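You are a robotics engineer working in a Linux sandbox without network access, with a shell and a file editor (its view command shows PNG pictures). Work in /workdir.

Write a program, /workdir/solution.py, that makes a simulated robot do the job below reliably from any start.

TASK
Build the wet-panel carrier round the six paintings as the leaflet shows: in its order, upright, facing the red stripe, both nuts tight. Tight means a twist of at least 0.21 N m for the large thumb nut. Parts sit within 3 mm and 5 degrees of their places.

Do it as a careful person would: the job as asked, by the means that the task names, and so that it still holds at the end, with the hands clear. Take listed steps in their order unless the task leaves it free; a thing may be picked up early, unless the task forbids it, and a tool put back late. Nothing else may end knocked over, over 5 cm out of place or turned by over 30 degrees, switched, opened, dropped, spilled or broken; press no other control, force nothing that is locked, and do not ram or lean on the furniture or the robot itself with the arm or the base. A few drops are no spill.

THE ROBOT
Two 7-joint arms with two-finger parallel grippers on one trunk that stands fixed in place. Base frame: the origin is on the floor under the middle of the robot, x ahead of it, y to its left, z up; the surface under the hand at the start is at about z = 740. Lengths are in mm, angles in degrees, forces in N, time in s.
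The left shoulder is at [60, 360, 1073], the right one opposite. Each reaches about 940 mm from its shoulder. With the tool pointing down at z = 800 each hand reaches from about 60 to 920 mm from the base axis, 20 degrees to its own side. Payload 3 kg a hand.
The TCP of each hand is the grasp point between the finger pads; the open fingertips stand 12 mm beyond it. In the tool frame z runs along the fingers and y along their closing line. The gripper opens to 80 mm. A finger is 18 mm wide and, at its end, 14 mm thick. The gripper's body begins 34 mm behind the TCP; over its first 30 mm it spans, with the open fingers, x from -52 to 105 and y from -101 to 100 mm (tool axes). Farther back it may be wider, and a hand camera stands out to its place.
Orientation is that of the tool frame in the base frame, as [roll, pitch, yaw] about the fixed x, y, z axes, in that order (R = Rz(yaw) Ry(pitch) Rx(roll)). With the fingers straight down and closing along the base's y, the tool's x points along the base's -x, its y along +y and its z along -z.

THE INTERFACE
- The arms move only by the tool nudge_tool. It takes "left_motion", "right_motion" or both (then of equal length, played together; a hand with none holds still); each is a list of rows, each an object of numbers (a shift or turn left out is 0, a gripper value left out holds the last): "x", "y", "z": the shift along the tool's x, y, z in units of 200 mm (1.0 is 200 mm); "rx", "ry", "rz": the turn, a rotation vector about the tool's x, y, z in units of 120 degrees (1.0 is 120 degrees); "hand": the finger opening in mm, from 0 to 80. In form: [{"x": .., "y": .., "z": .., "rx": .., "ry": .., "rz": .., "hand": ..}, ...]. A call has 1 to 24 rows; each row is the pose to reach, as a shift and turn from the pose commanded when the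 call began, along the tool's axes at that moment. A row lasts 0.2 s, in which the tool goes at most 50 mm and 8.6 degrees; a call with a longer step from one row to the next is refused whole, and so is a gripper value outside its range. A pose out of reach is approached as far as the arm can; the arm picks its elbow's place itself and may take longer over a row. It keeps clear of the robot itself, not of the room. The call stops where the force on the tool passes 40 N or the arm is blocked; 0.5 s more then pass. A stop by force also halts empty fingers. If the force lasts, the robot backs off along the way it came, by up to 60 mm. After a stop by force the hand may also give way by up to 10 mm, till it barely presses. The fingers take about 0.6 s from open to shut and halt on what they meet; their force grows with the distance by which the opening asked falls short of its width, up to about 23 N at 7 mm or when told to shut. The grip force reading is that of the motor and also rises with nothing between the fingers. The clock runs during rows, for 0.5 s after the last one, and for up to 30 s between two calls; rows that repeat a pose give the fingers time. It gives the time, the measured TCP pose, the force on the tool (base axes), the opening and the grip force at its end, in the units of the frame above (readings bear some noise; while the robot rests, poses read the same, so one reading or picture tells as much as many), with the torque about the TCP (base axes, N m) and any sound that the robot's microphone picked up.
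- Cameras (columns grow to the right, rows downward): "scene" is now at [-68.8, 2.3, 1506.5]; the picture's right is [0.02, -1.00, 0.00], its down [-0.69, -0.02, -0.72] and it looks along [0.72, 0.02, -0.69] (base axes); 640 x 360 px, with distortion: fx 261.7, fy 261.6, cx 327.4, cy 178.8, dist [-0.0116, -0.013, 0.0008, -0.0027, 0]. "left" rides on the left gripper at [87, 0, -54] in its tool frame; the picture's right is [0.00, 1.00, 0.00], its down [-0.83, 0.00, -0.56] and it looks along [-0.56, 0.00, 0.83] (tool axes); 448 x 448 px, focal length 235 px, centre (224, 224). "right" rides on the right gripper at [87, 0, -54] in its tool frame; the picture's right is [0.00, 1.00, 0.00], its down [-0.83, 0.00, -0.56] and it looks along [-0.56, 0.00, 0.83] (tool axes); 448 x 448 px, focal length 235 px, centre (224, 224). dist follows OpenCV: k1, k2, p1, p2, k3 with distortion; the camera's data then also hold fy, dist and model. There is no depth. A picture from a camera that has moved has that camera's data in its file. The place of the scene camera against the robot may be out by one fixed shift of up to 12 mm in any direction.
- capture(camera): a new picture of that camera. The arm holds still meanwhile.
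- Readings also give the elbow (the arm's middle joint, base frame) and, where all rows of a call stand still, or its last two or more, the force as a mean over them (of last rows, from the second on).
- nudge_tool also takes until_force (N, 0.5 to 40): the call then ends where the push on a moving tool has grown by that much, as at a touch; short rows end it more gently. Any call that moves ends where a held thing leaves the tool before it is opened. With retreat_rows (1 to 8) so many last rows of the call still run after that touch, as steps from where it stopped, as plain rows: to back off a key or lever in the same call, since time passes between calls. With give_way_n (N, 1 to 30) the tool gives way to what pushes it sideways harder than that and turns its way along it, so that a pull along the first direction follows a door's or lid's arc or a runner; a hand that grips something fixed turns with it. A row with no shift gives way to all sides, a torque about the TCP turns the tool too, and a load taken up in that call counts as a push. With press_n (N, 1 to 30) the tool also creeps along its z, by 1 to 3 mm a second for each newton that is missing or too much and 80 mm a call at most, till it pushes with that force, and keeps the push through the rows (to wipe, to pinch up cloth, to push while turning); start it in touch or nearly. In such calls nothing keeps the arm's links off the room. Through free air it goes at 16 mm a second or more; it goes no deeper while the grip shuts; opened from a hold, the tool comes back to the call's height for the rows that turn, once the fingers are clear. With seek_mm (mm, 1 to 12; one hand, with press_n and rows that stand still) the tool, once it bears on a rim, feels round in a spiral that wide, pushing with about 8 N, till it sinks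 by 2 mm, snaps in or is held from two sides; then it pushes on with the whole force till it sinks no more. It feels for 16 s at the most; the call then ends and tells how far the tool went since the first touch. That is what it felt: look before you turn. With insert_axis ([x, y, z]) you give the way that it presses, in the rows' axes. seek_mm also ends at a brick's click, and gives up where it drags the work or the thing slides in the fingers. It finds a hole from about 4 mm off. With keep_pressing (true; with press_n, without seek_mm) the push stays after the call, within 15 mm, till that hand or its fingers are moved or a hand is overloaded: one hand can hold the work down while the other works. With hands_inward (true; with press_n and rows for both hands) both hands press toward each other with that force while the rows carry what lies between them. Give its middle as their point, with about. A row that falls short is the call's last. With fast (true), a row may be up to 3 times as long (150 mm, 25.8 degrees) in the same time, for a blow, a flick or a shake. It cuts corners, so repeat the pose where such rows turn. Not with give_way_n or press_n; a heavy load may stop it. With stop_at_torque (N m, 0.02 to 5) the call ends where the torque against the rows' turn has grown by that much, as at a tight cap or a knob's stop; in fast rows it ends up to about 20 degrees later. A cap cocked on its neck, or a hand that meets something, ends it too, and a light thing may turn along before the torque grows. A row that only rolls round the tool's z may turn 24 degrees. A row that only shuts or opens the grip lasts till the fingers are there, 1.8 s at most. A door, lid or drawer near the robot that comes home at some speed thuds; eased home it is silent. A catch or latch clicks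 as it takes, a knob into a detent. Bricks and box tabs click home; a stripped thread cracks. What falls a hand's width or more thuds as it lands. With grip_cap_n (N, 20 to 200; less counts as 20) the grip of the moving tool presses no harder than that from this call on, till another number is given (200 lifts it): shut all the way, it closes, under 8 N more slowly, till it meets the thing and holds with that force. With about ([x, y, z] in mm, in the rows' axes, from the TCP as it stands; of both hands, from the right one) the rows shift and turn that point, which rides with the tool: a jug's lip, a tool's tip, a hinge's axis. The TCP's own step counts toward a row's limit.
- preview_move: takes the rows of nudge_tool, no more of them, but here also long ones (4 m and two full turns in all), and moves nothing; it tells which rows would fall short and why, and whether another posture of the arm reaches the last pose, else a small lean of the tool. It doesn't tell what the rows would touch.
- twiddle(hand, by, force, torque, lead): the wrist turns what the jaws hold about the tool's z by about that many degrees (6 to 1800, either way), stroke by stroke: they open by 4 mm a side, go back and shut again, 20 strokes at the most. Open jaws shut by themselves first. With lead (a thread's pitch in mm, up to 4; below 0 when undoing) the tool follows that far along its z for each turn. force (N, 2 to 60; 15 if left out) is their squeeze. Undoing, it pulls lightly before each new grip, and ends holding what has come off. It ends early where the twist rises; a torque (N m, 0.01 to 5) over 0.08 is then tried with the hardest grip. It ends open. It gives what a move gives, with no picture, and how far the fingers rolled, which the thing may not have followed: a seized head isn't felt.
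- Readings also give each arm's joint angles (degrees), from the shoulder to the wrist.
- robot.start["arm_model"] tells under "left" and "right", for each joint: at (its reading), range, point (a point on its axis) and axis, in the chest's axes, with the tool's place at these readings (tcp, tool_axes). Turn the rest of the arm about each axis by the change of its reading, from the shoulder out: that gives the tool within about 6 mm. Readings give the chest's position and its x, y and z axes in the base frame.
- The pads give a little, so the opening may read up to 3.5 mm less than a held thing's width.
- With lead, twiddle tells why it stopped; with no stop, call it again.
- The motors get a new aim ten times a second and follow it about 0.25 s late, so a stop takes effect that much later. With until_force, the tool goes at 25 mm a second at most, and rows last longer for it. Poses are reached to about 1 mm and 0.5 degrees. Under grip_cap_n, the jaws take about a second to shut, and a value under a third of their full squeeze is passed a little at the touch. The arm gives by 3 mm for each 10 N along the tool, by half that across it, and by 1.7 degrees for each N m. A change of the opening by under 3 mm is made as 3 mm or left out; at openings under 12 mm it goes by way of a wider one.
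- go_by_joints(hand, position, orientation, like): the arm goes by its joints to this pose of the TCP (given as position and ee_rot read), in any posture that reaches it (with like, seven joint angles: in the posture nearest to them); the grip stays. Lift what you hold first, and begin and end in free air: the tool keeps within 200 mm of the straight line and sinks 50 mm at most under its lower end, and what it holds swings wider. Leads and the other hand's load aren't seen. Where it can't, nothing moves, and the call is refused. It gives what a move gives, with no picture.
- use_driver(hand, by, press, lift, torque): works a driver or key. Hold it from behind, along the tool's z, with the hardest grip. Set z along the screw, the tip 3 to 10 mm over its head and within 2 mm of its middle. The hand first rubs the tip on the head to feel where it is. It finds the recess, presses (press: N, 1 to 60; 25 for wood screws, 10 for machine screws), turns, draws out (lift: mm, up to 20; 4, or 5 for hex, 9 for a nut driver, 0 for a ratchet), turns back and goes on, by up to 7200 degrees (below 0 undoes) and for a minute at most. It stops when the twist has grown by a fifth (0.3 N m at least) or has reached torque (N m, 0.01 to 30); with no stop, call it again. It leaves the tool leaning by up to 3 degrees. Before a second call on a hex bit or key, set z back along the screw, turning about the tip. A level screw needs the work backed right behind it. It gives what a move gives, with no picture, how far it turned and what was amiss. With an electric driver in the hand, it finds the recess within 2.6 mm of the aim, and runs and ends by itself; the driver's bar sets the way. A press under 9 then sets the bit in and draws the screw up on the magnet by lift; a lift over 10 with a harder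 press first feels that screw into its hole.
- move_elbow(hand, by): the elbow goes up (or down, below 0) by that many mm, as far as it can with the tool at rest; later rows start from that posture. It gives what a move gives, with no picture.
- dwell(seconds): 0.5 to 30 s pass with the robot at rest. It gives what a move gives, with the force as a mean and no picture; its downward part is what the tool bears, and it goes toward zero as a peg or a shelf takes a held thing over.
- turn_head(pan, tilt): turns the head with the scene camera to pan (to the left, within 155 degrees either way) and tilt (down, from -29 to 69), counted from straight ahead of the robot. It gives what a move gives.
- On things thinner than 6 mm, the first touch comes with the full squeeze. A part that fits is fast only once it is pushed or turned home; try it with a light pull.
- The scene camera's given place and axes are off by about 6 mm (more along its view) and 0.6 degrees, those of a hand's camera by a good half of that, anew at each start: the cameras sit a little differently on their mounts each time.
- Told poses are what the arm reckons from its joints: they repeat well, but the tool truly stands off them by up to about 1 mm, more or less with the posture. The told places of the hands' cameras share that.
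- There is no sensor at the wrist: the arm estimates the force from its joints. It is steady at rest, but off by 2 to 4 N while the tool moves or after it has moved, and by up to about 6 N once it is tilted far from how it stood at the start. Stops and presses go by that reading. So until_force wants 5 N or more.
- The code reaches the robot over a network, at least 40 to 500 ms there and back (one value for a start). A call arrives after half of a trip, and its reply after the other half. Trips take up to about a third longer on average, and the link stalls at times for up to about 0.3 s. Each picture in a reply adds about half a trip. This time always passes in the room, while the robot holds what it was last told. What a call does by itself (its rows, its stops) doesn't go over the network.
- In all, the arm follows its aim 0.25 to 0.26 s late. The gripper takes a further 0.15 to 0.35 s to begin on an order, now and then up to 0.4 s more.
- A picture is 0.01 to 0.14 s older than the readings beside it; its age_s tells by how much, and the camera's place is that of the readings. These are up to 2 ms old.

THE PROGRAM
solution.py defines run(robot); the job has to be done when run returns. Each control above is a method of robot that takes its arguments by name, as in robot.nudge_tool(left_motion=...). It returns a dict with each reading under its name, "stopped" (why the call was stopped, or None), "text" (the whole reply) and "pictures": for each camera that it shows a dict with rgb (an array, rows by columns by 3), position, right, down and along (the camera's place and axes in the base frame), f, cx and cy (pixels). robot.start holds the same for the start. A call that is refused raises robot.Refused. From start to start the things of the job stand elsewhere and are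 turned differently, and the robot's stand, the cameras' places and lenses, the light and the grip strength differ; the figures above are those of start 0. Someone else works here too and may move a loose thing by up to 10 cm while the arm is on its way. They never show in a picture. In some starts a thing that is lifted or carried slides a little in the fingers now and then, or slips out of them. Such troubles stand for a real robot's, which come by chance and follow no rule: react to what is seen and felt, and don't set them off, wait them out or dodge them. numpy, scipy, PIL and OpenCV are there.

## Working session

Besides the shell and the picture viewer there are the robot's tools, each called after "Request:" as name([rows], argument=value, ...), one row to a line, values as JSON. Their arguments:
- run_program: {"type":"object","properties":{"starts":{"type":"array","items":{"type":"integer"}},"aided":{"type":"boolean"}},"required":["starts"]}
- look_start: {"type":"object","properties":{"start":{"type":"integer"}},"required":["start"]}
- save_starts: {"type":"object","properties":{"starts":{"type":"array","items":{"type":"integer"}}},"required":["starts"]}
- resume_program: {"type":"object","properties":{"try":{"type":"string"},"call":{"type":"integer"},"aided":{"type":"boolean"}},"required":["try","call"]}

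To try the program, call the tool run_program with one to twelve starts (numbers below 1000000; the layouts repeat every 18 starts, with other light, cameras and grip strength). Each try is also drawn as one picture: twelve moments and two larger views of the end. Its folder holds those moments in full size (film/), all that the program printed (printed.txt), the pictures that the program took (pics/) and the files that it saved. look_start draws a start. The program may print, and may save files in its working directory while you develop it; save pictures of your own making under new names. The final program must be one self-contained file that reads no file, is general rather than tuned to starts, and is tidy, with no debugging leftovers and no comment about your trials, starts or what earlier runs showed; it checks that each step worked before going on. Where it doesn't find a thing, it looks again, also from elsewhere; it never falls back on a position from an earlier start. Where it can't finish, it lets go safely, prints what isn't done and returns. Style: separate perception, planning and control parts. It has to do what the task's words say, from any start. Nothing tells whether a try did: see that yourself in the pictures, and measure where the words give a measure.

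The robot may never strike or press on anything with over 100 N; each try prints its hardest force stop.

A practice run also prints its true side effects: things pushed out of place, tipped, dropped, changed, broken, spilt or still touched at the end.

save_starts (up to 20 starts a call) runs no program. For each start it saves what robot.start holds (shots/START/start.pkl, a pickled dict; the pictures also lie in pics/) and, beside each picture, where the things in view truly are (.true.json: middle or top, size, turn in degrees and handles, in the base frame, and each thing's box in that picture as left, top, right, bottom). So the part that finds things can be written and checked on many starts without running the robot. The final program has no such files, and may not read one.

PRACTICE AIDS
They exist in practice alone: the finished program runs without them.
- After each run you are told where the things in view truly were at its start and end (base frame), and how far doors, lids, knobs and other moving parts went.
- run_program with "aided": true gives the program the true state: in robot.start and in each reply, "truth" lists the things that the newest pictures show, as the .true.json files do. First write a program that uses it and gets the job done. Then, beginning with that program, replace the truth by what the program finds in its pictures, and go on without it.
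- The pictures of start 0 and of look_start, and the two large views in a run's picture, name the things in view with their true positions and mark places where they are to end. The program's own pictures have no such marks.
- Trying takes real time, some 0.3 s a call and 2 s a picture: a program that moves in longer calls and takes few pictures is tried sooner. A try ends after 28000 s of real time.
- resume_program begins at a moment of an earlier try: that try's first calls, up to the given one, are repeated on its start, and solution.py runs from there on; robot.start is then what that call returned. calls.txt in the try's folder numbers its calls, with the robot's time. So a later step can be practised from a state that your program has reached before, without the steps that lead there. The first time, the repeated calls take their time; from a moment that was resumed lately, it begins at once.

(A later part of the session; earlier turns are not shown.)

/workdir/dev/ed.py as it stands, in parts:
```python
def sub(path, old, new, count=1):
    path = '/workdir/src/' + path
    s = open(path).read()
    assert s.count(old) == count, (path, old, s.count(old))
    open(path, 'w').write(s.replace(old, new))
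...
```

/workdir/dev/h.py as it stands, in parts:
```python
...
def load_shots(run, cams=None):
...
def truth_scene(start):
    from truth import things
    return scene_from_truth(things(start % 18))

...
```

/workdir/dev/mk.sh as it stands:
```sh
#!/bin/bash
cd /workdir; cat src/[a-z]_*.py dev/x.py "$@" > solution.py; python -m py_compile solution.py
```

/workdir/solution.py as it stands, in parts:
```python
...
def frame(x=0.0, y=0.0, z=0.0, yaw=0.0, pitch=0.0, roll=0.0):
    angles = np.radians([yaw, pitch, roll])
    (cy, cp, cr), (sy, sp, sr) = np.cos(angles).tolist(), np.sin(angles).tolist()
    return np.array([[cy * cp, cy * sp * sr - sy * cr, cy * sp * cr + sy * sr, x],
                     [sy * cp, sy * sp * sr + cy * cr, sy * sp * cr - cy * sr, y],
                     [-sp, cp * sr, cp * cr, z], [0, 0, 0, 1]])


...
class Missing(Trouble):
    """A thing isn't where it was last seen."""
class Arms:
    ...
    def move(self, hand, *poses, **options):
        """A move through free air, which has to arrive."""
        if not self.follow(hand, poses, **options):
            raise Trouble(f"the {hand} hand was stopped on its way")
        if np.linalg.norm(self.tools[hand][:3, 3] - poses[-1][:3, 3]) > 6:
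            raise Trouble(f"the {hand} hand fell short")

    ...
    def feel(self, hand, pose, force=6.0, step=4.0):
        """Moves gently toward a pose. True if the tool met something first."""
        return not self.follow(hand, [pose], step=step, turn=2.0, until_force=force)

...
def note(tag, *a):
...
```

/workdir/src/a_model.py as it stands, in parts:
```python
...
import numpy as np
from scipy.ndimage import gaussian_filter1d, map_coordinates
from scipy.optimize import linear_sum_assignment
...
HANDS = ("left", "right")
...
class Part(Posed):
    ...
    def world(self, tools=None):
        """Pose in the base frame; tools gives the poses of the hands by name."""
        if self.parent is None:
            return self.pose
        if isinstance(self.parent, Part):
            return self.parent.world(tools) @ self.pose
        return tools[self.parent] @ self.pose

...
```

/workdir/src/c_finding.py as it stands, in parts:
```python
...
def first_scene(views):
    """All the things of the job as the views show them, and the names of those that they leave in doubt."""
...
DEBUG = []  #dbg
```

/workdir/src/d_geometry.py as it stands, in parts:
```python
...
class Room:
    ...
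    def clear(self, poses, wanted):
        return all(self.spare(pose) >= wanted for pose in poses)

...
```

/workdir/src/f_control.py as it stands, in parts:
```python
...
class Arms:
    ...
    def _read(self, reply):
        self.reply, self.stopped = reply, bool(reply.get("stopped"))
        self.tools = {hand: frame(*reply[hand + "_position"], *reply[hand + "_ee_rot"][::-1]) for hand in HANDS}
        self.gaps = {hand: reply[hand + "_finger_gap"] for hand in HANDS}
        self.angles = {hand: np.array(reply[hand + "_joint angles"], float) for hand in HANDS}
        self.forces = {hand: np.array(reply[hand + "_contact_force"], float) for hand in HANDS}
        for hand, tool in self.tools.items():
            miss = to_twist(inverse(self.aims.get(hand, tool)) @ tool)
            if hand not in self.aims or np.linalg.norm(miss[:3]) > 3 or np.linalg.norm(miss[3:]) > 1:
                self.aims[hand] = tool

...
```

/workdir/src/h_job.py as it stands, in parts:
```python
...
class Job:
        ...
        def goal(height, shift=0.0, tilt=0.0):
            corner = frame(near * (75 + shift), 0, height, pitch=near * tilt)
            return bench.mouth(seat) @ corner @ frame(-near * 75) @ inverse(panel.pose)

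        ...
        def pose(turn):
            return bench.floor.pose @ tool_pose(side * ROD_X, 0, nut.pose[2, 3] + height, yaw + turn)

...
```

```bash
cd /workdir; cat src/h_job.py
```

```text
# =====================================================================================
# The job
# =====================================================================================

class Job:
    """Works through the leaflet. After trouble it puts back what it holds and tries again, if need be after a new look round."""

    ATTEMPTS, TRIES_OF_A_STEP = 25, 6

    def __init__(self, robot):
        self.arms = Arms(robot)
        self.bench = Bench(self.arms)
        self.homes, self.tight, self.prepared = {}, set(), False
        self.origin = self.gripped = None

    @property
    def parts(self):
        return self.bench.parts

    def run(self):
        for hand in HANDS:
            self.arms.move(hand, raised(self.arms.tools[hand], max(1080 - self.arms.tools[hand][2, 3], 0)), PARK[hand])
        failures, failed_looks, unsure = Counter(), 0, True
        for _ in range(self.ATTEMPTS):
            try:
                if unsure:
                    failed_looks += 1
                    self.bench.survey()
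                    failed_looks = 0
                self.prepare()
                self.assemble()
                self.fasten()
                break
            except (Trouble, self.arms.robot.Refused) as trouble:
                print("Trouble:", trouble)
                note("trouble", trouble)  #dbg
                self.withdraw()
                step = sum(part.base.kind == "floor" for part in self.parts)
                failures[step] += 1
                unsure = isinstance(trouble, Missing) or failed_looks > 0 or failures[step] % 2 == 0
                if failed_looks > 1 or failures[step] == self.TRIES_OF_A_STEP:
                    break
        for hand in HANDS:
            self.bench.park(hand)

    def undone(self):
        if not self.parts:
            return ["all steps"]
        return [left[0].name for left, _ in open_steps(self.parts)] + ["tightening the nuts"] * (len(self.tight) < 2)

    # ---- taking and letting go

    def reach(self, hand, pose, gap=None):
        self.bench.park(other(hand))
        self.arms.travel(self.bench.room(hand), pose, gap)

    def close_on(self, hand, part, grip, kind):
        """Comes over a part, looks, and shuts the fingers on it. grip is the tool's pose in the part's frame."""
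        arms, handling = self.arms, HANDLING[kind]
        self.reach(hand, backed(part.world() @ grip), handling.opening)
        self.bench.check_loose(self.bench.sight(hand, part))
        goal = upright(part.world()) @ grip
        if self.bench.room(hand, part).spare(goal, handling.opening) < 0:
            raise Trouble(f"there is no room to take the {part.name}")
        arms.move(hand, goal @ frame(z=-25), step=20.0)
        if arms.feel(hand, goal, 9.0) and np.linalg.norm(arms.tools[hand][:3, 3] - goal[:3, 3]) > 2:
            raise Missing(f"the fingers met something at the {part.name}")
        arms.grip(hand, 0)
        if not self.holds(hand, kind):
            raise Missing(f"the fingers missed the {part.name}")
        if kind in LONG:
            self.bench.check_along(hand, part)
        part.pose = upright(part.pose)

    def holds(self, hand, kind):
        width = HANDLING[kind].width
        return max(width - 4, 1.2) < self.arms.gaps[hand] < width + 3

    def take(self, choice):
        hand, part, arms = choice.hand, choice.part, self.arms
        self.close_on(hand, part, choice.grip.pose, part.kind)
        self.origin = (part.parent, part.pose)
        self.hold(hand, part, choice.grip.pose)
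        stuck = arms.feel(hand, raised(arms.aims[hand], HANDLING[part.kind].lift), 14.0)
        self.refit(hand, part)
        if stuck:
            raise Trouble(f"the {part.name} doesn't come free")
        slide = to_twist(part.pose @ choice.grip.pose)
        if part.kind in SMALL and (slide[2] > 4 or abs(slide[4]) > 7):
            raise Trouble(f"the {part.name} has slid toward the fingertips")

    def hold(self, hand, part, grip):
        part.parent, part.pose = hand, inverse(grip)
        self.gripped = part.pose

    def refit(self, hand, part, base=None, slides=None):
        """Looks at the held part and, if given, at what lies under it. Returns the views."""
        if not self.holds(hand, part.kind):
            raise Trouble(f"the {part.name} has slipped out")
        views = self.bench.fit_held(hand, part, self.gripped, slides)
        self.gripped = part.pose
        if base is self.bench.floor:
            self.bench.check_floor(views)
        if base is not None:
            self.bench.fit_over(views, part, base)
        return views

    def let_go(self, hand, part, parent, pose):
        """Opens the fingers on a part that now belongs at a pose on its parent, and draws the hand out."""
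        arms = self.arms
        arms.grip(hand, HANDLING[part.kind].release)
        part.parent, part.pose = parent, pose
        if parent is self.bench.floor:
            arms.move(hand, raised(arms.aims[hand], max(TABLE + 175 - arms.aims[hand][2, 3], 40)), step=15.0)
        else:
            self.back_off(hand)

    def back_off(self, hand):
        start = self.arms.aims[hand]
        self.arms.move(hand, start @ frame(z=-25), backed(start), step=15.0)

    def over(self, part, base, pose, height, aside=(0, 0)):
        """The tool's pose that holds a part at a height over a pose on a base, or on the table if the base is None."""
        return (base.world() if base else np.eye(4)) @ frame(*aside, height) @ pose @ inverse(part.pose)

    def height_over(self, part, base, pose):
        return (self.arms.tools[part.parent] - self.over(part, base, pose, 0))[2, 3]

    def lower_onto(self, hand, part, base, pose, height, tolerance):
        """Lowers a part from a height to a pose on a base, with a fresh look and a slightly different aim at each try."""
        arms, foot = self.arms, (0, 0, part.shape.bounds[0][2])
        for aside in ((0, 0), (0, 0), (0.7, 0.7), (-0.7, -0.7), (0.7, -0.7), (-0.7, 0.7)):
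            arms.move(hand, self.over(part, base, pose, height + 3), step=10.0)
            self.refit(hand, part, base)
            if base is self.bench.floor and self.bench.room(hand, part).spare(self.over(part, base, pose, 0)) < 0:
                raise Trouble(f"the {part.name} has turned too far in the fingers")
            arms.settle(hand, self.over(part, base, pose, height, aside), apply(part.pose, foot), tolerance, 5)
            arms.press_down(hand, self.height_over(part, base, pose) + 0.5, 7.0, 2.0)
            self.refit(hand, part, base)
            left = part.world(arms.tools)[2, 3] - (base.world() @ pose if base else pose)[2, 3]
            note("lowered", part, left, tilt_of(part.world(arms.tools)))  #dbg
            if left < 2.5 and tilt_of(part.world(arms.tools)) < 2.5:
                return
            arms.move(hand, raised(arms.aims[hand], height + 6 - left), step=5.0)
        raise Trouble(f"the {part.name} doesn't go in")

    def set_down(self, hand, part, base, pose):
        """Puts the held part on the table, or back in its holder."""
        height = HANDLING[part.kind].lift - 3
        self.reach(hand, self.over(part, base, pose, height + 15))
        self.refit(hand, part, base)
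        self.lower_onto(hand, part, base, pose, height, 0.4 if base else 2.0)
        self.let_go(hand, part, base, pose)

    def withdraw(self):
        """After trouble: frees the hands, puts back what they hold and lifts them clear."""
        arms = self.arms
        for hand in HANDS:
            for part in [part for part in self.parts if part.parent == hand]:
                if self.holds(hand, part.kind):
                    try:
                        self.lift_clear(hand)
                        self.set_down(hand, part, *self.origin)
                    except (Trouble, arms.robot.Refused) as trouble:
                        print("Trouble:", trouble)
                        if part.held and self.holds(hand, part.kind):
                            arms.feel(hand, raised(arms.aims[hand], TABLE - arms.aims[hand][2, 3]), 8.0)
                part.parent, part.pose = self.origin
            arms.grip(hand, min(arms.gaps[hand] + 10, 80))
            self.lift_clear(hand)

    def lift_clear(self, hand):
        """Raises a hand straight up till it and its load are clear of everything."""
        room, start = self.bench.room(hand), self.arms.aims[hand]
        height = next((height for height in range(0, 200, 10) if room.spare(raised(start, height)) > 15), 200)
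        if height:
            self.arms.feel(hand, raised(start, height), 20.0, 8.0)

    # ---- bringing things within reach

    def prepare(self):
        for rack in of_kind(self.parts, "rack"):
            self.homes.setdefault(rack, rack.pose)
        for _ in range(4):
            if self.prepared and feasible(self.parts) or next(open_steps(self.parts), None) is None:
                return
            chores = preparation(self.parts, self.bench.area)
            note("plan", chores)  #dbg
            if chores is None:
                raise Trouble("no way is found to bring all parts within reach")
            for part, goal in chores:
                {"floor": self.drag_floor, "rack": self.drag_rack}.get(part.kind, self.put_aside)(part, goal)
            self.prepared = True

    def put_aside(self, part, spot):
        choice = choose(self.parts, part, [spot, spot @ frame(yaw=180)])
        if choice.hand is None:
            raise Trouble(f"the {part.name} can't be put aside")
        self.take(choice)
        self.set_down(choice.hand, part, None, choice.seat)
        self.bench.sight(choice.hand, part)

    def drag_floor(self, floor, site):
        """Draws the floor to its site by its rods, stroke by stroke."""
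        arms = self.arms
        for _ in range(12):
            stroke = next_stroke(self.parts, floor.pose, site)
            if stroke is None or site_miss(floor.pose, site).max() < 7:
                return
            hand = stroke.hand
            self.close_on(hand, floor, stroke.grip, "floor")
            start = arms.aims[hand]
            arms.follow(hand, [raised(start, 1.5), frame(*stroke.shift) @ raised(start, 1.5)], step=5.0, until_force=20.0)
            moved = (arms.tools[hand][:3, 3] - start[:3, 3]) * [1, 1, 0]
            floor.pose = drawn(floor.pose, stroke.side, moved)[-1]
            arms.move(hand, frame(*moved) @ start)
            arms.grip(hand, HANDLING["floor"].release)
            self.back_off(hand)
            self.bench.sight(hand, floor, 10.0, 5.0)

    def drag_rack(self, rack, goal):
        """Draws a rack along its length by one of its paintings."""
        arms = self.arms
        shift = rack.pose[:3, 1] * ((goal[:3, 3] - rack.pose[:3, 3]) @ rack.pose[:3, 1])
        choice = min((choose(self.parts, part, [frame(*shift) @ part.world()], moved=rack)
                      for part in of_kind(self.parts, "painting") if part.parent is rack), key=lambda choice: choice.cost)
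        if choice.hand is None:
            raise Trouble("a rack can't be drawn nearer")
        hand = choice.hand
        self.close_on(hand, choice.part, choice.grip.pose, "painting")
        start = arms.aims[hand]
        arms.follow(hand, [frame(*shift) @ start], step=4.0, until_force=20.0)
        rack.pose = frame(*(arms.tools[hand][:3, 3] - start[:3, 3]) * [1, 1, 0]) @ rack.pose
        arms.grip(hand, HANDLING["painting"].opening)
        self.back_off(hand)
        self.bench.sight(hand, choice.part, 9.0, 5.0)

    def return_rack(self, rack):
        """Pushes a rack back to where it stood, by its last painting."""
        home, left = self.homes[rack], [part for part in self.parts if part.parent is rack]
        if len(left) == 1 and abs((home[:3, 3] - rack.pose[:3, 3]) @ rack.pose[:3, 1]) > 15:
            way_back = Solids(footprints(self.parts, rack, [home]))
            if way_back.gap_to(Solids.of_parts([part for part in self.parts if not part.rides_on(rack)])) > 5:
                self.drag_rack(rack, home)

    # ---- the leaflet's steps

    def assemble(self):
        seating = {"wall": self.seat_wall, "guard": self.seat_panel, "painting": self.seat_panel,
                   "bar": self.seat_on_rods, "handle": self.seat_on_rods, "nut": self.start_nut}
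        while True:
            left, places = next(open_steps(self.parts), ([], []))
            if not left:
                return
            if left[0].kind == "painting":
                self.return_rack(left[0].parent)
            choice = next_choice(self.parts, left, places)
            note("choice", choice, self)  #dbg
            if choice.hand is None:
                raise Trouble(f"the {choice.part.name} is out of reach")
            (self.take_guard if choice.part.kind == "guard" else self.take)(choice)
            seating[choice.part.kind](choice.hand, choice.part, choice.seat)

    def confirm(self, hand, part, seat):
        """Checks that a part that was let go sits on its seat. If that doesn't show, it is pressed home and felt."""
        arms, floor = self.arms, self.bench.floor
        miss = self.bench.seat_miss(hand, part, seat)
        note("confirm", part, miss, self)  #dbg
        if miss < 2.2:
            return
        top = HANDLE_HEIGHT - 2 if part.kind == "handle" else part.shape.bounds[1][2]
        aside = 30 * np.sign(apply(inverse(floor.pose @ seat), arms.tools[hand][:3, 3])[1]) * (part.kind == "wall")
        goal = tool_pose(*apply(floor.pose @ seat, (0, aside, top + 12)), yaw_of(arms.tools[hand] @ DOWN))
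        above = raised(goal, max(arms.aims[hand][2, 3] - goal[2, 3], 45))
        arms.move(hand, above, gap=0)
        arms.press_down(hand, above[2, 3] - goal[2, 3] + 1, 9.0, 3.0)
        proud = arms.tools[hand][2, 3] - goal[2, 3]
        note("pressed", part, proud)  #dbg
        arms.move(hand, above, step=15.0)
        if proud > 2.5:
            raise Trouble(f"the {part.name} isn't down on its seat")

    def seat_wall(self, hand, wall, seat):
        floor = self.bench.floor
        self.reach(hand, self.over(wall, floor, seat, 40))
        self.refit(hand, wall, floor)
        self.lower_onto(hand, wall, floor, seat, TENON + 2, 0.5)
        self.let_go(hand, wall, floor, seat)
        self.confirm(hand, wall, seat)

    def take_guard(self, choice):
        """In its rack a guard can be had only by a corner. It is stood on the table and taken again by its middle."""
        arms, hand, guard, middle = self.arms, choice.hand, choice.part, middle_grip(choice.grip)
        if choice.grip is middle:
            return self.take(choice)
        spot = perch(self.parts, self.bench.area, choice)
        note("perch", spot[:2, 3], yaw_of(spot))  #dbg
        if spot is None:
            raise Trouble("there is no room to stand the guard")
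        self.take(choice)
        self.reach(hand, raised(spot, 25) @ choice.grip.pose)
        self.bench.check_loose(self.refit(hand, guard))
        arms.press_down(hand, 26, 6.0, 2.0)
        arms.grip(hand, 13)
        guard.parent, guard.pose = self.origin = None, spot
        arms.move(hand, spot @ middle.pose, step=12.0, turn=4.0)
        arms.grip(hand, 0)
        self.hold(hand, guard, middle.pose)
        arms.move(hand, raised(arms.aims[hand], 15), step=10.0)
        self.refit(hand, guard, slides=[STILL, SHIFTED])

    def seat_panel(self, hand, panel, seat):
        floor = self.bench.floor
        self.reach(hand, self.over(panel, floor, seat, WALL_HEIGHT + 35, (0, -9 * np.sign(seat[1, 3]))))
        for _ in range(5):
            self.refit(hand, panel, floor)
            self.level(hand, panel, seat)
            if self.dip(hand, panel, seat):
                self.slide_down(hand, panel, seat)
                self.let_go(hand, panel, floor, seat)
                return self.confirm(hand, panel, seat)
            self.arms.move(hand, raised(self.arms.aims[hand], 45), step=6.0)
        raise Trouble(f"the {panel.name} doesn't enter its grooves")

    def level(self, hand, panel, seat):
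        """Rests a panel on the walls' tops beside its grooves. That sets it level and tells how low it hangs in the fingers."""
        arms = self.arms
        rest = self.bench.mouth(seat) @ frame(y=-9 * np.sign(seat[1, 3] * seat[0, 0]))
        arms.move(hand, raised(rest, 30) @ inverse(panel.pose), step=10.0)
        arms.press_down(hand, 42, 6.0, 2.0)
        pose = panel.world(arms.tools)
        note("level", panel, pose[2, 3] - rest[2, 3], self)  #dbg
        self.gripped = panel.pose = inverse(arms.tools[hand]) @ raised(pose, rest[2, 3] - pose[2, 3])
        arms.move(hand, raised(arms.aims[hand], 7), step=7.0)

    def dip(self, hand, panel, seat):
        """Dips a panel into its grooves, the corner under the camera first. True if it went in."""
        arms, bench = self.arms, self.bench
        near = np.sign(apply(inverse(panel.pose), CAMERA_MOUNT[:3, 3])[0])

        def goal(height, shift=0.0, tilt=0.0):
            corner = frame(near * (75 + shift), 0, height, pitch=near * tilt)
            return bench.mouth(seat) @ corner @ frame(-near * 75) @ inverse(panel.pose)

        arms.move(hand, goal(6, -2.3, 3.5), step=12.0)
        self.refit(hand, panel, bench.floor, [STILL])
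        corner = apply(panel.pose, (near * 75, 0, 0))
        arms.settle(hand, goal(2.5, -2.3, 3.5), corner, 0.35, 5)
        depth = 20 if panel.kind == "guard" else 9
        free = not arms.feel(hand, raised(arms.aims[hand], -8), 7.0, 1.5)
        free = free and arms.follow(hand, [goal(-5.5, 1.2, 3.5), goal(-5.5, 1.2), goal(-depth)], step=1.5, turn=0.7, until_force=7.0)
        self.refit(hand, panel, bench.floor)
        pushed = apply(panel.pose, (near * 75, 0, 0)) - corner
        note("dipped", panel, free, pushed)  #dbg
        return free and abs(pushed[0]) < 1.4 and abs(pushed[2]) < 3.5

    def slide_down(self, hand, panel, seat):
        """Lowers a panel in its grooves as far as the fingers fit."""
        arms, room = self.arms, self.bench.room(hand, panel)
        top = self.bench.mouth(seat) @ inverse(panel.pose)
        depth = next((depth for depth in range(int(WALL_HEIGHT), 50, -1)
                      if room.spare(raised(top, -depth), HANDLING[panel.kind].release) > 2.5), 50)
        for _ in range(3):
            if not arms.feel(hand, raised(top, -depth), 8.0):
                break
        note("slid", panel, depth, self.height_over(panel, self.bench.floor, seat))  #dbg
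        if arms.tools[hand][2, 3] > top[2, 3] - depth + 5:
            raise Trouble(f"the {panel.name} sticks in its grooves")

    def seat_on_rods(self, hand, part, seat):
        floor, above = self.bench.floor, ROD_TOP - seat[2, 3]
        beside = [self.over(part, floor, seat, above + 20, (0, aside)) for aside in (45, -45)]
        self.reach(hand, max(beside, key=lambda pose: reach_left(hand, pose)))
        self.refit(hand, part, floor)
        self.lower_onto(hand, part, floor, seat, above + (2.5 if part.kind == "handle" else 1.0), 0.4)
        self.let_go(hand, part, floor, seat)
        self.confirm(hand, part, seat)

    def start_nut(self, hand, nut, seat):
        """Sets a nut on its rod, down to where the thread takes it."""
        arms, floor = self.arms, self.bench.floor
        start = raised(seat, THREAD_START - NUT_SEAT)
        above = ROD_TOP - THREAD_START
        self.reach(hand, self.over(nut, floor, start, above + 25))
        for _ in range(3):
            arms.move(hand, self.over(nut, floor, start, above + 14), step=10.0)
            self.refit(hand, nut, floor)
            arms.settle(hand, self.over(nut, floor, start, above + 2.5), apply(nut.pose, (0, 0, 0)), 0.35, 5)
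            arms.press_down(hand, self.height_over(nut, floor, start) + 0.5, 6.0, 1.5)
            if self.height_over(nut, floor, start) > 3:
                arms.seek(hand)
            note("nut", self.height_over(nut, floor, start))  #dbg
            if self.height_over(nut, floor, start) < 3:
                return self.let_go(hand, nut, floor, start)
            arms.move(hand, raised(arms.aims[hand], 8), step=5.0)
        raise Trouble("a nut doesn't go on its rod")

    def fasten(self):
        """Runs both nuts down before either is tightened, so that the bar comes down level."""
        nuts = of_kind(self.parts, "nut")
        for nut in nuts + nuts[:1]:
            self.run_down(nut, NUT_SEAT + (2.2 if nut is nuts[0] and nut.pose[2, 3] > NUT_SEAT + 4 else 1.2))
        for nut in nuts + nuts[:1]:
            self.tighten(nut)

    def come_to(self, nut, height):
        """Brings the open hand round a nut, with its TCP at a height over the nut's foot.

        Returns the hand, and its pose as a function of a turn about the rod.
        """
        arms, bench = self.arms, self.bench
        side = np.sign(nut.pose[0, 3])
        _, hand, yaw = turning_choice(self.parts, side)
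        if np.linalg.norm((arms.tools[hand] - nut.world())[:2, 3]) > 10:
            self.reach(hand, bench.floor.pose @ tool_pose(side * ROD_X, 0, NUT_SEAT + 60, yaw), 40)
        arms.move(hand, bench.floor.pose @ tool_pose(side * ROD_X, 0, NUT_SEAT + 45, yaw), step=15.0, gap=40)
        bench.fit_nut(hand, nut)

        def pose(turn):
            return bench.floor.pose @ tool_pose(side * ROD_X, 0, nut.pose[2, 3] + height, yaw + turn)

        arms.move(hand, pose(0), step=10.0)
        return hand, pose

    def run_down(self, nut, height):
        for _ in range(6):
            before = nut.pose[2, 3]
            if before < height + 0.3:
                return
            hand, _ = self.come_to(nut, 20)
            stopped = self.arms.twiddle(hand, float(np.clip((nut.pose[2, 3] - height) * 360, 90, 900)))
            self.arms.move(hand, raised(self.arms.aims[hand], 22), step=15.0)
            self.bench.fit_nut(hand, nut)
            if nut.pose[2, 3] < NUT_SEAT + 2.5 and (stopped or before - nut.pose[2, 3] < 0.3):
                return
        raise Trouble("a nut doesn't run down")

    def tighten(self, nut):
        """Turns a nut with the hardest grip till the pads have slid over its knurls in several strokes."""
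        arms, slips = self.arms, 0
        hand, pose = self.come_to(nut, 15)
        for stroke in range(16):
            if stroke % 4 == 3:
                hand, pose = self.come_to(nut, 15)
            arms.move(hand, pose(SWING), turn=8.0)
            gaps = [arms.grip(hand, 0)]
            for turn in (20, 3, -11, -30, -SWING):
                arms.follow(hand, [pose(turn)], turn=4.0)
                gaps.append(arms.gaps[hand])
            note("stroke", gaps, arms.reply[hand + "_moment"], nut, self)  #dbg
            arms.grip(hand, 38)
            slips += np.ptp(gaps) > 0.55
            if slips >= (2 if nut in self.tight else 3):
                arms.move(hand, pose(0), raised(pose(0), 45), turn=8.0)
                self.tight.add(nut)
                return
        raise Trouble("a nut doesn't get tight")


def run(robot):
    job = Job(robot)
    try:
        job.run()
    except (Trouble, robot.Refused) as trouble:
        print("Trouble:", trouble)
    undone = job.undone()
    print("Not done: " + ", ".join(undone) if undone else "The carrier is built and both nuts are tight.")
```

```bash
cd /workdir/dev; ls; grep -l first_scene *.py; cat h.py; cat par.sh two.sh; ls ../runs ../runs/* | head -80
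```

```text
__pycache__
cont.py
e1.py
e10.py
e11.py
e12.py
e13.py
e14.py
e15.py
e16.py
e17.py
e18.py
e19.py
e2.py
e3.py
e4.py
e5.py
e50.py
e51.py
e52.py
e53.py
e6.py
e60.py
e7.py
e8.py
e9.py
ed.py
h.py
hd.py
lg.sh
lib0.py
mk.sh
n.sh
nofasten.py
ov.py
par.sh
r.sh
sh.py
sheet.py
show.py
t1.py
t10.py
t11.py
t12.py
t13.py
t14.py
t15.py
t16.py
t17.py
t18.py
t19.py
t2.py
t20.py
t21.py
t22.py
t23.py
t24.py
t25.py
t26.py
t27.py
t28.py
t29.py
t3.py
t30.py
t4.py
t40.py
t41.py
t42.py
t43.py
t44.py
t45.py
t5.py
t50.py
t51.py
t52.py
t6.py
t60.py
t61.py
t62.py
t63.py
t64.py
t65.py
t66.py
t7.py
t8.py
t9.py
truth.py
two.sh
x.py
y.py
t27.py
"""offline helpers"""
import pickle, glob, os, sys
import numpy as np
_src = ''.join(open(f).read() for f in sorted(glob.glob('/workdir/src/[a-z]_*.py')))
def note(*a): pass
exec(compile(_src, 'all', 'exec'), globals())
from PIL import Image, ImageDraw
np.set_printoptions(precision=2, suppress=True, linewidth=200)

def tool_from(rd, h):
    T = frame(*rd[h + '_position'], *rd[h + '_ee_rot'][::-1]); return T

def load_shots(run, cams=None):
    cams = cams or {n: Camera(n) for n in ('left', 'right', 'scene')}
    S = pickle.load(open(f'{run}/shots.pkl', 'rb')); V = []
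    for tag, cam, rep in S:
        rd = rep.get('readings')
        tools = {h: tool_from(rd, h) if rd else frame(0, 0, 3000) for h in HANDS}
        gaps = {h: rd[h + '_finger_gap'] if rd else 80 for h in HANDS}
        v = View(cams[cam], rep['pictures'][cam], tools, gaps); v.tag = tag; v.truth = rep.get('truth'); V.append(v)
    return V, cams

def scene_from_truth(T):
    kinds = {'carrier floor': 'floor', 'grooved end wall': 'wall', 'plywood guard': 'guard', 'landscape painting': 'painting', 'clamping bar': 'bar', 'carrying handle': 'handle', 'large thumb nut': 'nut'}
    out = []; seen = set()
    for t in T:
        key = (t['name'], tuple(t['centre']))
        if t['name'] not in kinds or key in seen: continue
        seen.add(key); k = kinds[t['name']]
        z = t['foot_top_z'][0] + (TENON if k == 'wall' else 0)
        p = Part(k, frame(t['centre'][0], t['centre'][1], z, t['yaw'])); out.append(p)
        if k == 'wall': out.append(Part('stand', frame(t['centre'][0], t['centre'][1], TABLE, t['yaw'])))
        if k == 'guard': out.append(Part('rack', p.pose @ frame(0, -SLOT_Y[0], -SLOT_FLOOR)))
    return out

def overlay(view, scene, parts=None, scale=2, crop=None, found=True):
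    im = np.clip(view.rgb, 0, 255).astype(np.uint8).copy()
    edge = cv2.Canny((view.free * 255).astype(np.uint8), 50, 100) > 0
    im[edge] = (255, 0, 255)
    im = cv2.resize(im, None, fx=scale, fy=scale, interpolation=cv2.INTER_CUBIC)
    parts = scene if parts is None else parts
    if parts:
        e = Edges(view, parts, scene, 3)
        if len(e.pixel):
            f, s = e.nearest(np.zeros(len(e.pixel)), 1.0)
            for p, n, ff, ss, w in zip(e.pixel, e.normal, f, s, e.weight):
                t = np.array([n[1], -n[0]]) * 2.0
                ok = ss > 0.4 and abs(ff) < 0.9
                col = (0, 255, 0) if ok else (255, 0, 0) if ss > 0.4 else (0, 0, 255)
                if w <= 0.151: col = (0, 255, 255)
                a, b = ((p - t + .5) * scale - .5) * 16, ((p + t + .5) * scale - .5) * 16
                cv2.line(im, tuple(a.astype(int).tolist()), tuple(b.astype(int).tolist()), col, 1, cv2.LINE_AA, 4)
    if view.camera.name != 'scene': im = im[::-1, ::-1]
    if crop: im = im[crop[1] * scale:crop[3] * scale, crop[0] * scale:crop[2] * scale]
    return np.ascontiguousarray(im)

def mosaic(ims, out, cols=2, labels=None):
    h = max(i.shape[0] for i in ims); w = max(i.shape[1] for i in ims)
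    M = np.zeros((h * ((len(ims) + cols - 1) // cols), w * cols, 3), np.uint8)
    for j, i in enumerate(ims):
        i = np.ascontiguousarray(i)
        if labels: cv2.putText(i, str(labels[j]), (4, 14), cv2.FONT_HERSHEY_SIMPLEX, 0.5, (255, 255, 0), 1, cv2.LINE_AA)
        M[h * (j // cols):h * (j // cols) + i.shape[0], w * (j % cols):w * (j % cols) + i.shape[1]] = i
    Image.fromarray(M).save(out)

def desc(T):
    e = Rotation.from_matrix(T[:3, :3]).as_euler('xyz', degrees=True)
    return '(%.1f %.1f %.1f | yaw %.2f p %.2f r %.2f)' % (*T[:3, 3], e[2], e[1], e[0])

def edge_report(views, scene, part, select, axis, tol=2.5, label=''):
    """least-squares offset (mm) along a local axis of the pieces chosen by select(local points, normals)"""
    A = []; B = []
    for v in views:
        e = Edges(v, [part], scene, 8)
        if not len(e.pixel): continue
        f, s = e.nearest(np.zeros(len(e.pixel)), tol)
        J = e.jacobian(e.misfit()[1], part)[:, :3]
        ax = axis(e.local) if callable(axis) else np.array(axis, float)
        j = (J * ax).sum(1)
        m = select(e.local) & (s > 0.5) & (e.weight > 0.16) & (abs(j) > 0.5 * np.linalg.norm(J, axis=1))
        A += list(j[m]); B += list(f[m])
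    A = np.array(A); B = np.array(B)
    if len(A): print('%-22s n=%3d median %.2f  iqr %.2f' % (label, len(A), np.median(B / A), np.subtract(*np.percentile(B / A, [75, 25]))))
    else: print(label, 'none')

def truth_scene(start):
    from truth import things
    return scene_from_truth(things(start % 18))

def load_state(path, cams):
    d = pickle.load(open(path, 'rb')); sc = [Part(k, p, par, n) for k, p, par, n in d['parts']]
    for p in sc:
        if isinstance(p.parent, int): p.parent = sc[p.parent]
    for k, p in d['cams'].items(): cams[k].pose = p
    return sc

def plan_view(scene, extra=(), k=0.33, title=''):
    """top view; x up, y left"""
    im = np.full((int(800 * k), int(1400 * k), 3), 255, np.uint8)
    px = lambda P: np.c_[(740 - P[:, 1]) * k, (1080 - P[:, 0]) * k]
    col = dict(floor=(200, 120, 0), wall=(150, 80, 0), guard=(200, 160, 60), painting=(0, 0, 255), bar=(0, 160, 0), handle=(0, 0, 0), nut=(255, 0, 0), stand=(160, 160, 160), rack=(160, 160, 160), leaflet=(200, 0, 200))
    def draw(pose, boxes, c):
        for b in boxes: cv2.polylines(im, [cv2.convexHull((px(apply(pose, box_corners(b))) * 8).astype(np.int32))], True, c, 1, cv2.LINE_AA, 3)
    for h in HANDS: cv2.circle(im, tuple(px(shoulder(h)[None])[0].astype(int).tolist()), int(800 * k), (200, 220, 255), 1)
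    for p in scene:
        draw(p.world(), p.shape.hull, col[p.kind])
        if p.kind == 'floor': draw(p.world(), [np.array([(-60, -80, 0), (60, -76, 1.)])], (255, 0, 0))
    for pose, boxes, c in extra: draw(pose, boxes, c)
    cv2.putText(im, title, (4, 14), cv2.FONT_HERSHEY_SIMPLEX, 0.45, (0, 0, 0), 1, cv2.LINE_AA)
    im[-1] = im[:, -1] = 128
    return im

def survey_run(i): return f'/workdir/runs/{33 if i < 9 else 34:03d}_start{i}'

def calibrated(i):
    V,cams=load_shots(survey_run(i))
    for n,p in pickle.load(open(f'/workdir/tmp/cal{i}.pkl','rb')).items(): cams[n].pose=p
    return V,cams,truth_scene(i)

def scene(i):
    """true layout with parents and names"""
    sc=truth_scene(i)
    for p,n in zip([p for p in sc if p.kind=='painting'],('purple','blue','green','yellow','orange','red')): p.name=n+' painting'
    for p in sc:
        for kinds,base in ((('wall',),'stand'),(('guard','painting'),'rack')):
            if p.kind in kinds: p.attach(min([b for b in sc if b.kind==base],key=lambda b:np.linalg.norm(b.pose[:3,3]-p.pose[:3,3])))
    sc.append(Part('leaflet',frame(990,117,TABLE,-86) if i==11 else pickle.load(open(f'/workdir/tmp/leaf{i}.pkl','rb'))))
    return sc
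#!/bin/bash
cd /workdir/dev; export OMP_NUM_THREADS=1 OPENBLAS_NUM_THREADS=1
python "$@" 0 1 2 3 4 5 6 7 8 > ../tmp/o1 2>&1 &
python "$@" 9 10 11 12 13 14 15 16 17 > ../tmp/o2 2>&1; wait; cat ../tmp/o1 ../tmp/o2
#!/bin/bash
# two.sh script args... : splits the args over two single-threaded processes
cd /workdir/dev; export OMP_NUM_THREADS=1 OPENBLAS_NUM_THREADS=1; s=$1; shift; a=("$@"); n=$(( (${#a[@]}+1)/2 ))
python $s "${a[@]:0:$n}" > ../tmp/o1 2>&1 &
python $s "${a[@]:$n}" > ../tmp/o2 2>&1; wait; cat ../tmp/o1 ../tmp/o2 | sed -e 's/  */ /g' -e 's/\[ /[/g' -e 's/ \]/]/g'
../runs:
002_start1
003_start0
004_start16
006_start16
007_start0
008_start3
009_start3
010_start8
011_start3
012_start3
013_start3
014_start3
015_start3
016_start3
017_start3
018_start3
019_start3
020_start3
021_start3
022_start3
023_start3
024_start3
025_start3
026_start3
027_start3
028_start3
029_start3
030_start3
031_start13
032_start13
033_start0
033_start1
033_start2
033_start3
033_start4
033_start5
033_start6
033_start7
033_start8
034_start10
034_start11
034_start12
034_start13
034_start14
034_start15
034_start16
034_start17
034_start9
035_start13
036_start13
037_start13
038_start9
039_start9
040_start9
041_start9
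042_start9
043_start9
044_start9
045_start108
045_start109
045_start110
045_start111
045_start112
045_start113
045_start114
045_start115
045_start116
045_start118
045_start119
045_start120
046_start110
046_start111
046_start113
046_start114
046_start115
046_start116
046_start117
046_start121
046_start122
```

```bash
cd /workdir/dev; cat t27.py; cat e60.py; cat t66.py; cat t65.py; cat r.sh n.sh ed.py
```

```text
from h import *
import time
V,cams=load_shots(sys.argv[1]); t=time.time()
parts,doubts=first_scene(V[:12]); print(doubts,time.time()-t)
for d in DEBUG:
    if d[0] not in('colours','details'): print(d[0],np.round([a[0] for a in d[1]],2))
    elif d[0]=='details': print(d)
for p in parts: print(p.name,desc(p.world()))
DEBUG.clear(); print(follow_up(V[:12],parts),[(d[1],round(d[2],2)) for d in DEBUG])
# practice only: let parts fall on purpose, to see how they come to lie
def test(robot):
    job = Job(robot); a, b = job.arms, job.bench
    for hand in HANDS: a.move(hand, raised(a.tools[hand], max(1080 - a.tools[hand][2, 3], 0)), PARK[hand])
    b.survey(); pickle.dump(b.area, open('area.pkl', 'wb'))
    rng = np.random.default_rng(int(abs(b.floor.pose[0, 3] * 1000)))
    racks = of_kind(job.parts, 'rack'); rng.shuffle(racks)
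    pick = lambda L: L[rng.integers(len(L))]
    # the guard of the first rack goes out of the way as it would in the job
    victims = [pick(of_kind(job.parts, 'wall')), [p for p in job.parts if p.parent is racks[0] and p.kind == 'guard'][0],
               pick([p for p in job.parts if p.parent is racks[1] and p.kind == 'painting']), of_kind(job.parts, 'handle')[0], pick(of_kind(job.parts, 'bar', 'nut'))]
    rng.shuffle(victims); dropped = []
    for p in victims:
        c = choose(job.parts, p, [p.world()])
        if c.hand is None: log('N skip', p.name); continue
        try:
            job.take(c); h = c.hand
            off = p.world(a.tools)[:3, 0 if p.kind == 'wall' else 1] * rng.choice([-1, 1]) * rng.uniform(3, 7)
            a.move(h, raised(a.aims[h], rng.uniform(90, 150))); a.move(h, frame(*off) @ a.aims[h])
            a.grip(h, a.gaps[h] + 8); a.rest(1.0)
        except Trouble as e:
            log('N trouble', e); job.withdraw(); continue
        p.parent, p.pose = job.origin; dropped.append(job.parts.index(p))
        log('N dropped', p.name, 'call', robot.n, p.world()[:3, 3]); dump(a, job.parts, 'c%d' % robot.n); pickle.dump(dropped, open('d%d.pkl' % robot.n, 'wb'))
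        a.move(h, raised(a.aims[h], 30))
    b.tour(b.TOURS[0]); dump(a, job.parts, 'end'); pickle.dump(dropped, open('dend.pkl', 'wb'))
from h import *
import time
def truths(V,sc,D):
    T={(t['name'],tuple(t['centre'])):t for v in V[-12:] for t in v.truth}.values(); out={}
    for i in D:
        p=sc[i]; others=[apply(q.world(),np.mean(q.shape.bounds,0)) for q in sc if q.kind==p.kind and q is not p]
        C=[t for t in T if p.kind in t['name']]
        for o in others: C.remove(min(C,key=lambda t:np.linalg.norm(o-t['centre']))) if len(C)>1 else 0
        out[i]=C[0]
    return out
if __name__=='__main__':
  for s in sys.argv[1:]:
    run='/workdir/runs/053_start'+s
    V,cams=load_shots(run); sc=load_state(run+'/end.pkl',cams); D=pickle.load(open(run+'/dend.pkl','rb')); T=truths(V,sc,D); V=V[-12:]
    for i in D:
        if sc[i].kind in SMALL: sc[i].pose=frame(*T[i]['centre'][:2],TABLE,T[i]['yaw'])
    for i in D:
        p=sc[i]; t=T[i]
        if p.kind in SMALL: continue
        t0=time.time(); DEBUG.clear(); share=find_fallen(V,sc,p); c=apply(p.world(),np.mean(p.shape.bounds,0)); A=DEBUG[-1][1]
        best=max(a[0] for a in A); par,pose=p.parent,p.pose; second=0
        for e,p.parent,p.pose in A:
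            if np.linalg.norm(apply(p.world(),np.mean(p.shape.bounds,0))-c)>5: second=max(second,e)
        p.parent,p.pose=par,pose
        d=np.linalg.norm(c-t['centre'])
        print(s,p.kind,'OK ' if d<3 else 'BAD','d%.0f'%d,'true t%d z%d'%(t['tilt'],t['centre'][2]),'tilt %.0f'%tilt_of(p.world()),p.parent and p.parent.kind,'share %.2f ev %.0f 2nd %.0f n%d %.0fs'%(share,best,second,len(A),time.time()-t0),flush=True)
    idx={p:i for i,p in enumerate(sc)}
    pickle.dump(dict(parts=[(p.kind,p.pose,idx.get(p.parent),p.name) for p in sc],cams={k:c.pose for k,c in cams.items()}),open(run+'/found.pkl','wb'))
from h import *
S=pickle.load(open('/workdir/shots/3/start.pkl','rb'))
chest=np.eye(4); chest[:3,:3],chest[:3,3]=np.transpose(S['chest axes']),S['chest position']
LK={h:Linkage(S['arm_model'][h],chest) for h in HANDS}
def solve(L,pose,q):
    q=q.astype(float).copy(); mid=L.limits.mean(1); half=(L.limits[:,1]-L.limits[:,0])/2
    for it in range(40):
        now,J=L.forward(q); miss=np.r_[pose[:3,3]-now[:3,3],to_twist(pose@inverse(now))[3:]]
        W=np.r_[1,1,1,4,4,4]; J=J*W[:,None]; miss=miss*W
        u=(q-mid)/half; w=(0.02+3*u**6)
        d=np.linalg.solve(J.T@J+np.diag(w*0.3+.01),J.T@miss-(0.3*w*(q-mid)*.3 if it<30 else 0))
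        q=np.clip(q+d*min(1,25/np.abs(d).max()),*L.limits.T)
    now,_=L.forward(q); e=np.linalg.norm(to_twist(inverse(now)@pose))
    return q,e,np.min(np.r_[q-L.limits[:,0],L.limits[:,1]-q])
if __name__=='__main__':
  L=LK['left']
  for edge in (300,400,500):
   for y in (400,100,-200):
    row=[]
    for yaw in (-70,-45,-20,20,45,70):
        best=(-1,)
        for roll in (90,-90):
            pose=frame(edge-25,y,742,yaw)@frame(pitch=90)@frame(yaw=roll)
            for q5 in (-110,110):
                q,e,m=solve(L,pose,np.array([0,10,0,120,q5,70,-45]))
                if e<1: best=max(best,(m,roll,q.round().astype(int).tolist()))
        row.append('%d:%s'%(yaw,'-' if best[0]<0 else '%d %s'%(best[0],str(best[2]).replace(' ',''))))
    print(edge,y,' | '.join(row))
#!/bin/bash
# short report of run $1: per start, key notes
for f in /workdir/runs/$(printf %03d $1)_start*; do echo "--- $(basename $f): $(tail -n 1 $f/printed.txt)"; grep '^N' $f/log.txt | sed -e 's/^N //' -e 's/  */ /g' -e 's/np.float64//g' -e 's/\[ /[/g' -e 's/ \]/]/g' | grep -E "${2:-trouble|plan}" | cut -c1-${3:-220}; done
#!/bin/bash
# notes of run $1 (start $2), optional grep pattern $3
f=$(ls -d /workdir/runs/$(printf %03d $1)_start$2* | tail -1)
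grep '^N' $f/log.txt | sed -e 's/^N //' -e 's/  */ /g' -e 's/np.float64//g' -e 's/\[ /[/g' -e 's/ \]/]/g' | grep -E "${3:-.}"
def sub(path, old, new, count=1):
    path = '/workdir/src/' + path
    s = open(path).read()
    assert s.count(old) == count, (path, old, s.count(old))
    open(path, 'w').write(s.replace(old, new))
def between(path, start, end, new):
    path = '/workdir/src/' + path
    s = open(path).read(); a = s.index(start); b = s.index(end, a) if end else len(s)
    open(path, 'w').write(s[:a] + new + s[b:])
```

```bash
cd /workdir/dev; time ./par.sh t27.py 2>&1 | cut -c1-220 | head -60
```

```text
Traceback (most recent call last):
  File "/workdir/dev/t27.py", line 3, in <module>
    V,cams=load_shots(sys.argv[1]); t=time.time()
           ~~~~~~~~~~^^^^^^^^^^^^^
  File "/workdir/dev/h.py", line 15, in load_shots
    S = pickle.load(open(f'{run}/shots.pkl', 'rb')); V = []
                    ~~~~^^^^^^^^^^^^^^^^^^^^^^^^^^
FileNotFoundError: [Errno 2] No such file or directory: '0/shots.pkl'
Traceback (most recent call last):
  File "/workdir/dev/t27.py", line 3, in <module>
    V,cams=load_shots(sys.argv[1]); t=time.time()
           ~~~~~~~~~~^^^^^^^^^^^^^
  File "/workdir/dev/h.py", line 15, in load_shots
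    S = pickle.load(open(f'{run}/shots.pkl', 'rb')); V = []
                    ~~~~^^^^^^^^^^^^^^^^^^^^^^^^^^
FileNotFoundError: [Errno 2] No such file or directory: '9/shots.pkl'
real	0m0.641s
user	0m0.986s
sys	0m0.100s
```

```bash
cd /workdir/dev; ls ../runs | tail -62 | tr '\n' ' '; cat > t70.py <<'EOF'
from h import *
import time
for r in sys.argv[1:]:
    V,cams=load_shots('/workdir/runs/'+r); t=time.time(); DEBUG.clear()
    parts,doubts=first_scene(V[:12])
    T=truth_scene(int(r.split('start')[1])); worst=0
    for q in T:
        d=min([np.linalg.norm((p.world()-q.pose)[:2,3]) for p in parts if p.kind==q.kind],default=999); worst=max(worst,d)
    print(r,doubts,'worst %.1f'%worst,'%.0fs'%(time.time()-t),' '.join('%s %.2f'%(d[0][:3],max([a[0] for a in d[1]],default=0)) for d in DEBUG if d[0] not in('colours','details')),[np.round(d[1:],2) for d in DEBUG if d[0]=='details'],flush=True)
EOF
time ./two.sh t70.py $(ls ../runs | grep -E '^053') $(ls ../runs | grep -E '^048' | tail -6)
```

```text
036_start13 037_start13 038_start9 039_start9 040_start9 041_start9 042_start9 043_start9 044_start9 045_start108 045_start109 045_start110 045_start111 045_start112 045_start113 045_start114 045_start115 045_start116 045_start118 045_start119 045_start120 046_start110 046_start111 046_start113 046_start114 046_start115 046_start116 046_start117 046_start121 046_start122 046_start123 046_start124 046_start125 047_start117 048_start110 048_start111 048_start113 048_start114 048_start115 048_start116 048_start117 048_start121 048_start122 048_start123 048_start124 048_start125 049_start121 050_start121 051_start121 052_start121 053_start126 053_start127 053_start128 053_start129 053_start130 053_start131 053_start132 053_start133 053_start134 053_start135 053_start136 053_start137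 053_start126 [] worst 1.4 47s flo 0.86 rac 0.72 rac 0.72 han 0.86 bar 0.88 sta 0.87 sta 0.85 nut 0.80 nut 0.77 lea 0.77 [array([0.43, 0.18], dtype=float32)]
053_start127 [] worst 0.9 62s flo 0.92 rac 0.84 rac 0.83 han 0.85 bar 0.86 sta 0.76 sta 0.85 nut 0.79 nut 0.79 lea 0.55 [array([0.4, 0.7], dtype=float32)]
053_start128 [] worst 1.7 41s flo 0.84 rac 0.87 rac 0.82 han 0.85 bar 0.90 sta 0.88 sta 0.78 nut 0.82 nut 0.81 lea 0.79 [array([0.43, 0.78], dtype=float32)]
053_start129 [] worst 1.5 41s flo 0.84 rac 0.81 rac 0.77 han 0.78 bar 0.87 sta 0.74 sta 0.73 nut 0.74 nut 0.72 lea 0.72 [array([0.22, 0.33], dtype=float32)]
053_start130 [] worst 1.5 40s flo 0.74 rac 0.83 rac 0.79 han 0.81 bar 0.83 sta 0.83 sta 0.81 nut 0.73 nut 0.72 lea 0.80 [array([0.32, 0.47], dtype=float32)]
053_start131 [] worst 1.4 37s flo 0.92 rac 0.83 rac 0.81 han 0.87 bar 0.89 sta 0.88 sta 0.76 nut 0.82 nut 0.80 lea 0.78 [array([0.39, 0.74], dtype=float32)]
053_start132 [] worst 1.6 36s flo 0.91 rac 0.83 rac 0.79 han 0.82 bar 0.87 sta 0.72 sta 0.70 nut 0.80 nut 0.74 lea 0.79 [array([0.39, 0.72], dtype=float32)]
053_start133 [] worst 1.2 65s flo 0.78 rac 0.71 rac 0.61 han 0.85 bar 0.89 sta 0.71 sta 0.70 nut 0.67 nut 0.62 lea 0.51 [array([0.34, 0.27], dtype=float32)]
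053_start134 [] worst 1.4 39s flo 0.91 rac 0.81 rac 0.80 han 0.82 bar 0.91 sta 0.84 sta 0.82 nut 0.82 nut 0.75 lea 0.80 [array([0.36, 0.71], dtype=float32)]
053_start135 [] worst 1.4 64s flo 0.75 rac 0.76 rac 0.66 han 0.82 bar 0.81 sta 0.85 sta 0.75 nut 0.75 nut 0.66 lea 0.62 [array([0.4, 0.6], dtype=float32)]
053_start136 [] worst 1.6 56s flo 0.84 rac 0.75 rac 0.69 han 0.81 bar 0.87 sta 0.74 sta 0.65 nut 0.76 nut 0.75 lea 0.38 [array([0.35, 0.46], dtype=float32)]
053_start137 [] worst 2.6 52s flo 0.80 rac 0.77 rac 0.62 han 0.84 bar 0.82 sta 0.73 sta 0.67 nut 0.70 nut 0.68 lea 0.57 [array([0.35, 0.18], dtype=float32)]
048_start117 [] worst 1.6 39s flo 0.84 rac 0.86 rac 0.73 han 0.86 bar 0.91 sta 0.85 sta 0.73 nut 0.79 nut 0.77 lea 0.76 [array([0.41, 0.63], dtype=float32)]
048_start121 [] worst 1.0 42s flo 0.90 rac 0.71 rac 0.69 han 0.74 bar 0.78 sta 0.72 sta 0.70 nut 0.69 nut 0.66 lea 0.69 [array([0.3 , 0.77], dtype=float32)]
048_start122 [] worst 1.8 35s flo 0.90 rac 0.80 rac 0.80 han 0.84 bar 0.74 sta 0.83 sta 0.74 nut 0.81 nut 0.75 lea 0.67 [array([0.4 , 0.67], dtype=float32)]
048_start123 [] worst 2.0 35s flo 0.85 rac 0.77 rac 0.71 han 0.82 bar 0.75 sta 0.79 sta 0.73 nut 0.72 nut 0.70 lea 0.62 [array([0.34, 0.76], dtype=float32)]
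048_start124 [] worst 1.2 40s flo 0.82 rac 0.79 rac 0.68 han 0.76 bar 0.84 sta 0.78 sta 0.74 nut 0.74 nut 0.72 lea 0.63 [array([0.33, 0.57], dtype=float32)]
048_start125 [] worst 2.0 56s flo 0.81 rac 0.71 rac 0.63 han 0.83 bar 0.85 sta 0.68 sta 0.76 nut 0.78 nut 0.73 lea 0.61 [array([0.36, 0.35], dtype=float32)]
real	6m58.534s
user	13m21.821s
sys	0m19.530s
```

```bash
cd /workdir/dev; python - <<'EOF'
from ed import *
sub('h_job.py','''        arms.move(hand, goal @ frame(z=-25), step=20.0)
        if arms.feel(hand, goal, 9.0) and np.linalg.norm(arms.tools[hand][:3, 3] - goal[:3, 3]) > 2:
            raise Missing(f"the fingers met something at the {part.name}")
''','''        for pose, force in ((goal @ frame(z=-25), 14.0), (goal, 9.0)):
            if arms.feel(hand, pose, force) and np.linalg.norm(arms.tools[hand][:3, 3] - pose[:3, 3]) > 2:
                raise Missing(f"the fingers met something at the {part.name}")
''')
EOF
cat > final.py <<'EOF'
"""builds the clean solution.py from src"""
import glob, re, ast, collections, py_compile
text = ''.join(open(f).read() for f in sorted(glob.glob('/workdir/src/[a-z]_*.py')))
text = '\n'.join(l for l in text.split('\n') if not l.rstrip().endswith('#dbg'))
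text = re.sub(r'\n{4,}', '\n\n\n', text).rstrip() + '\n'
assert 'note(' not in text and 'DEBUG' not in text
open('/workdir/solution.py', 'w').write(text); py_compile.compile('/workdir/solution.py', doraise=True)
tree = ast.parse(text); used = collections.Counter(); defined = []
for n in ast.walk(tree):
    if isinstance(n, ast.Name) and isinstance(n.ctx, ast.Load): used[n.id] += 1
    if isinstance(n, ast.Attribute) and isinstance(n.ctx, ast.Load): used[n.attr] += 1
    if isinstance(n, (ast.FunctionDef, ast.ClassDef)): defined.append(n.name)
    if isinstance(n, ast.alias): defined.append((n.asname or n.name))
    if isinstance(n, ast.Name) and isinstance(n.ctx, ast.Store): defined.append(n.id)
    if isinstance(n, ast.Attribute) and isinstance(n.ctx, ast.Store): defined.append(n.attr)
    if isinstance(n, ast.arg): defined.append(n.arg)
print('unused:', sorted({d for d in defined if not used[d] and not d.startswith('_')}))
import builtins
print('undefined:', sorted({n.id for n in ast.walk(tree) if isinstance(n, ast.Name) and n.id not in defined and not hasattr(builtins, n.id)}))
print(text.count('\n'), 'lines; longest', max(map(len, text.split('\n'))))
EOF
python final.py
```

```text
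unused: ['attach', 'find_fallen', 'forces', 'map_coordinates', 'viewpoints']
undefined: ['trouble']
2418 lines; longest 140
```

```bash
cd /workdir/dev; python - <<'EOF'
from ed import *
sub('a_model.py','from scipy.ndimage import gaussian_filter1d, map_coordinates','from scipy.ndimage import gaussian_filter1d')
sub('f_control.py','''        self.forces = {hand: np.array(reply[hand + "_contact_force"], float) for hand in HANDS}
''','')
EOF
cd ..; dev/mk.sh dev/y.py
```

```text
(no output)
```

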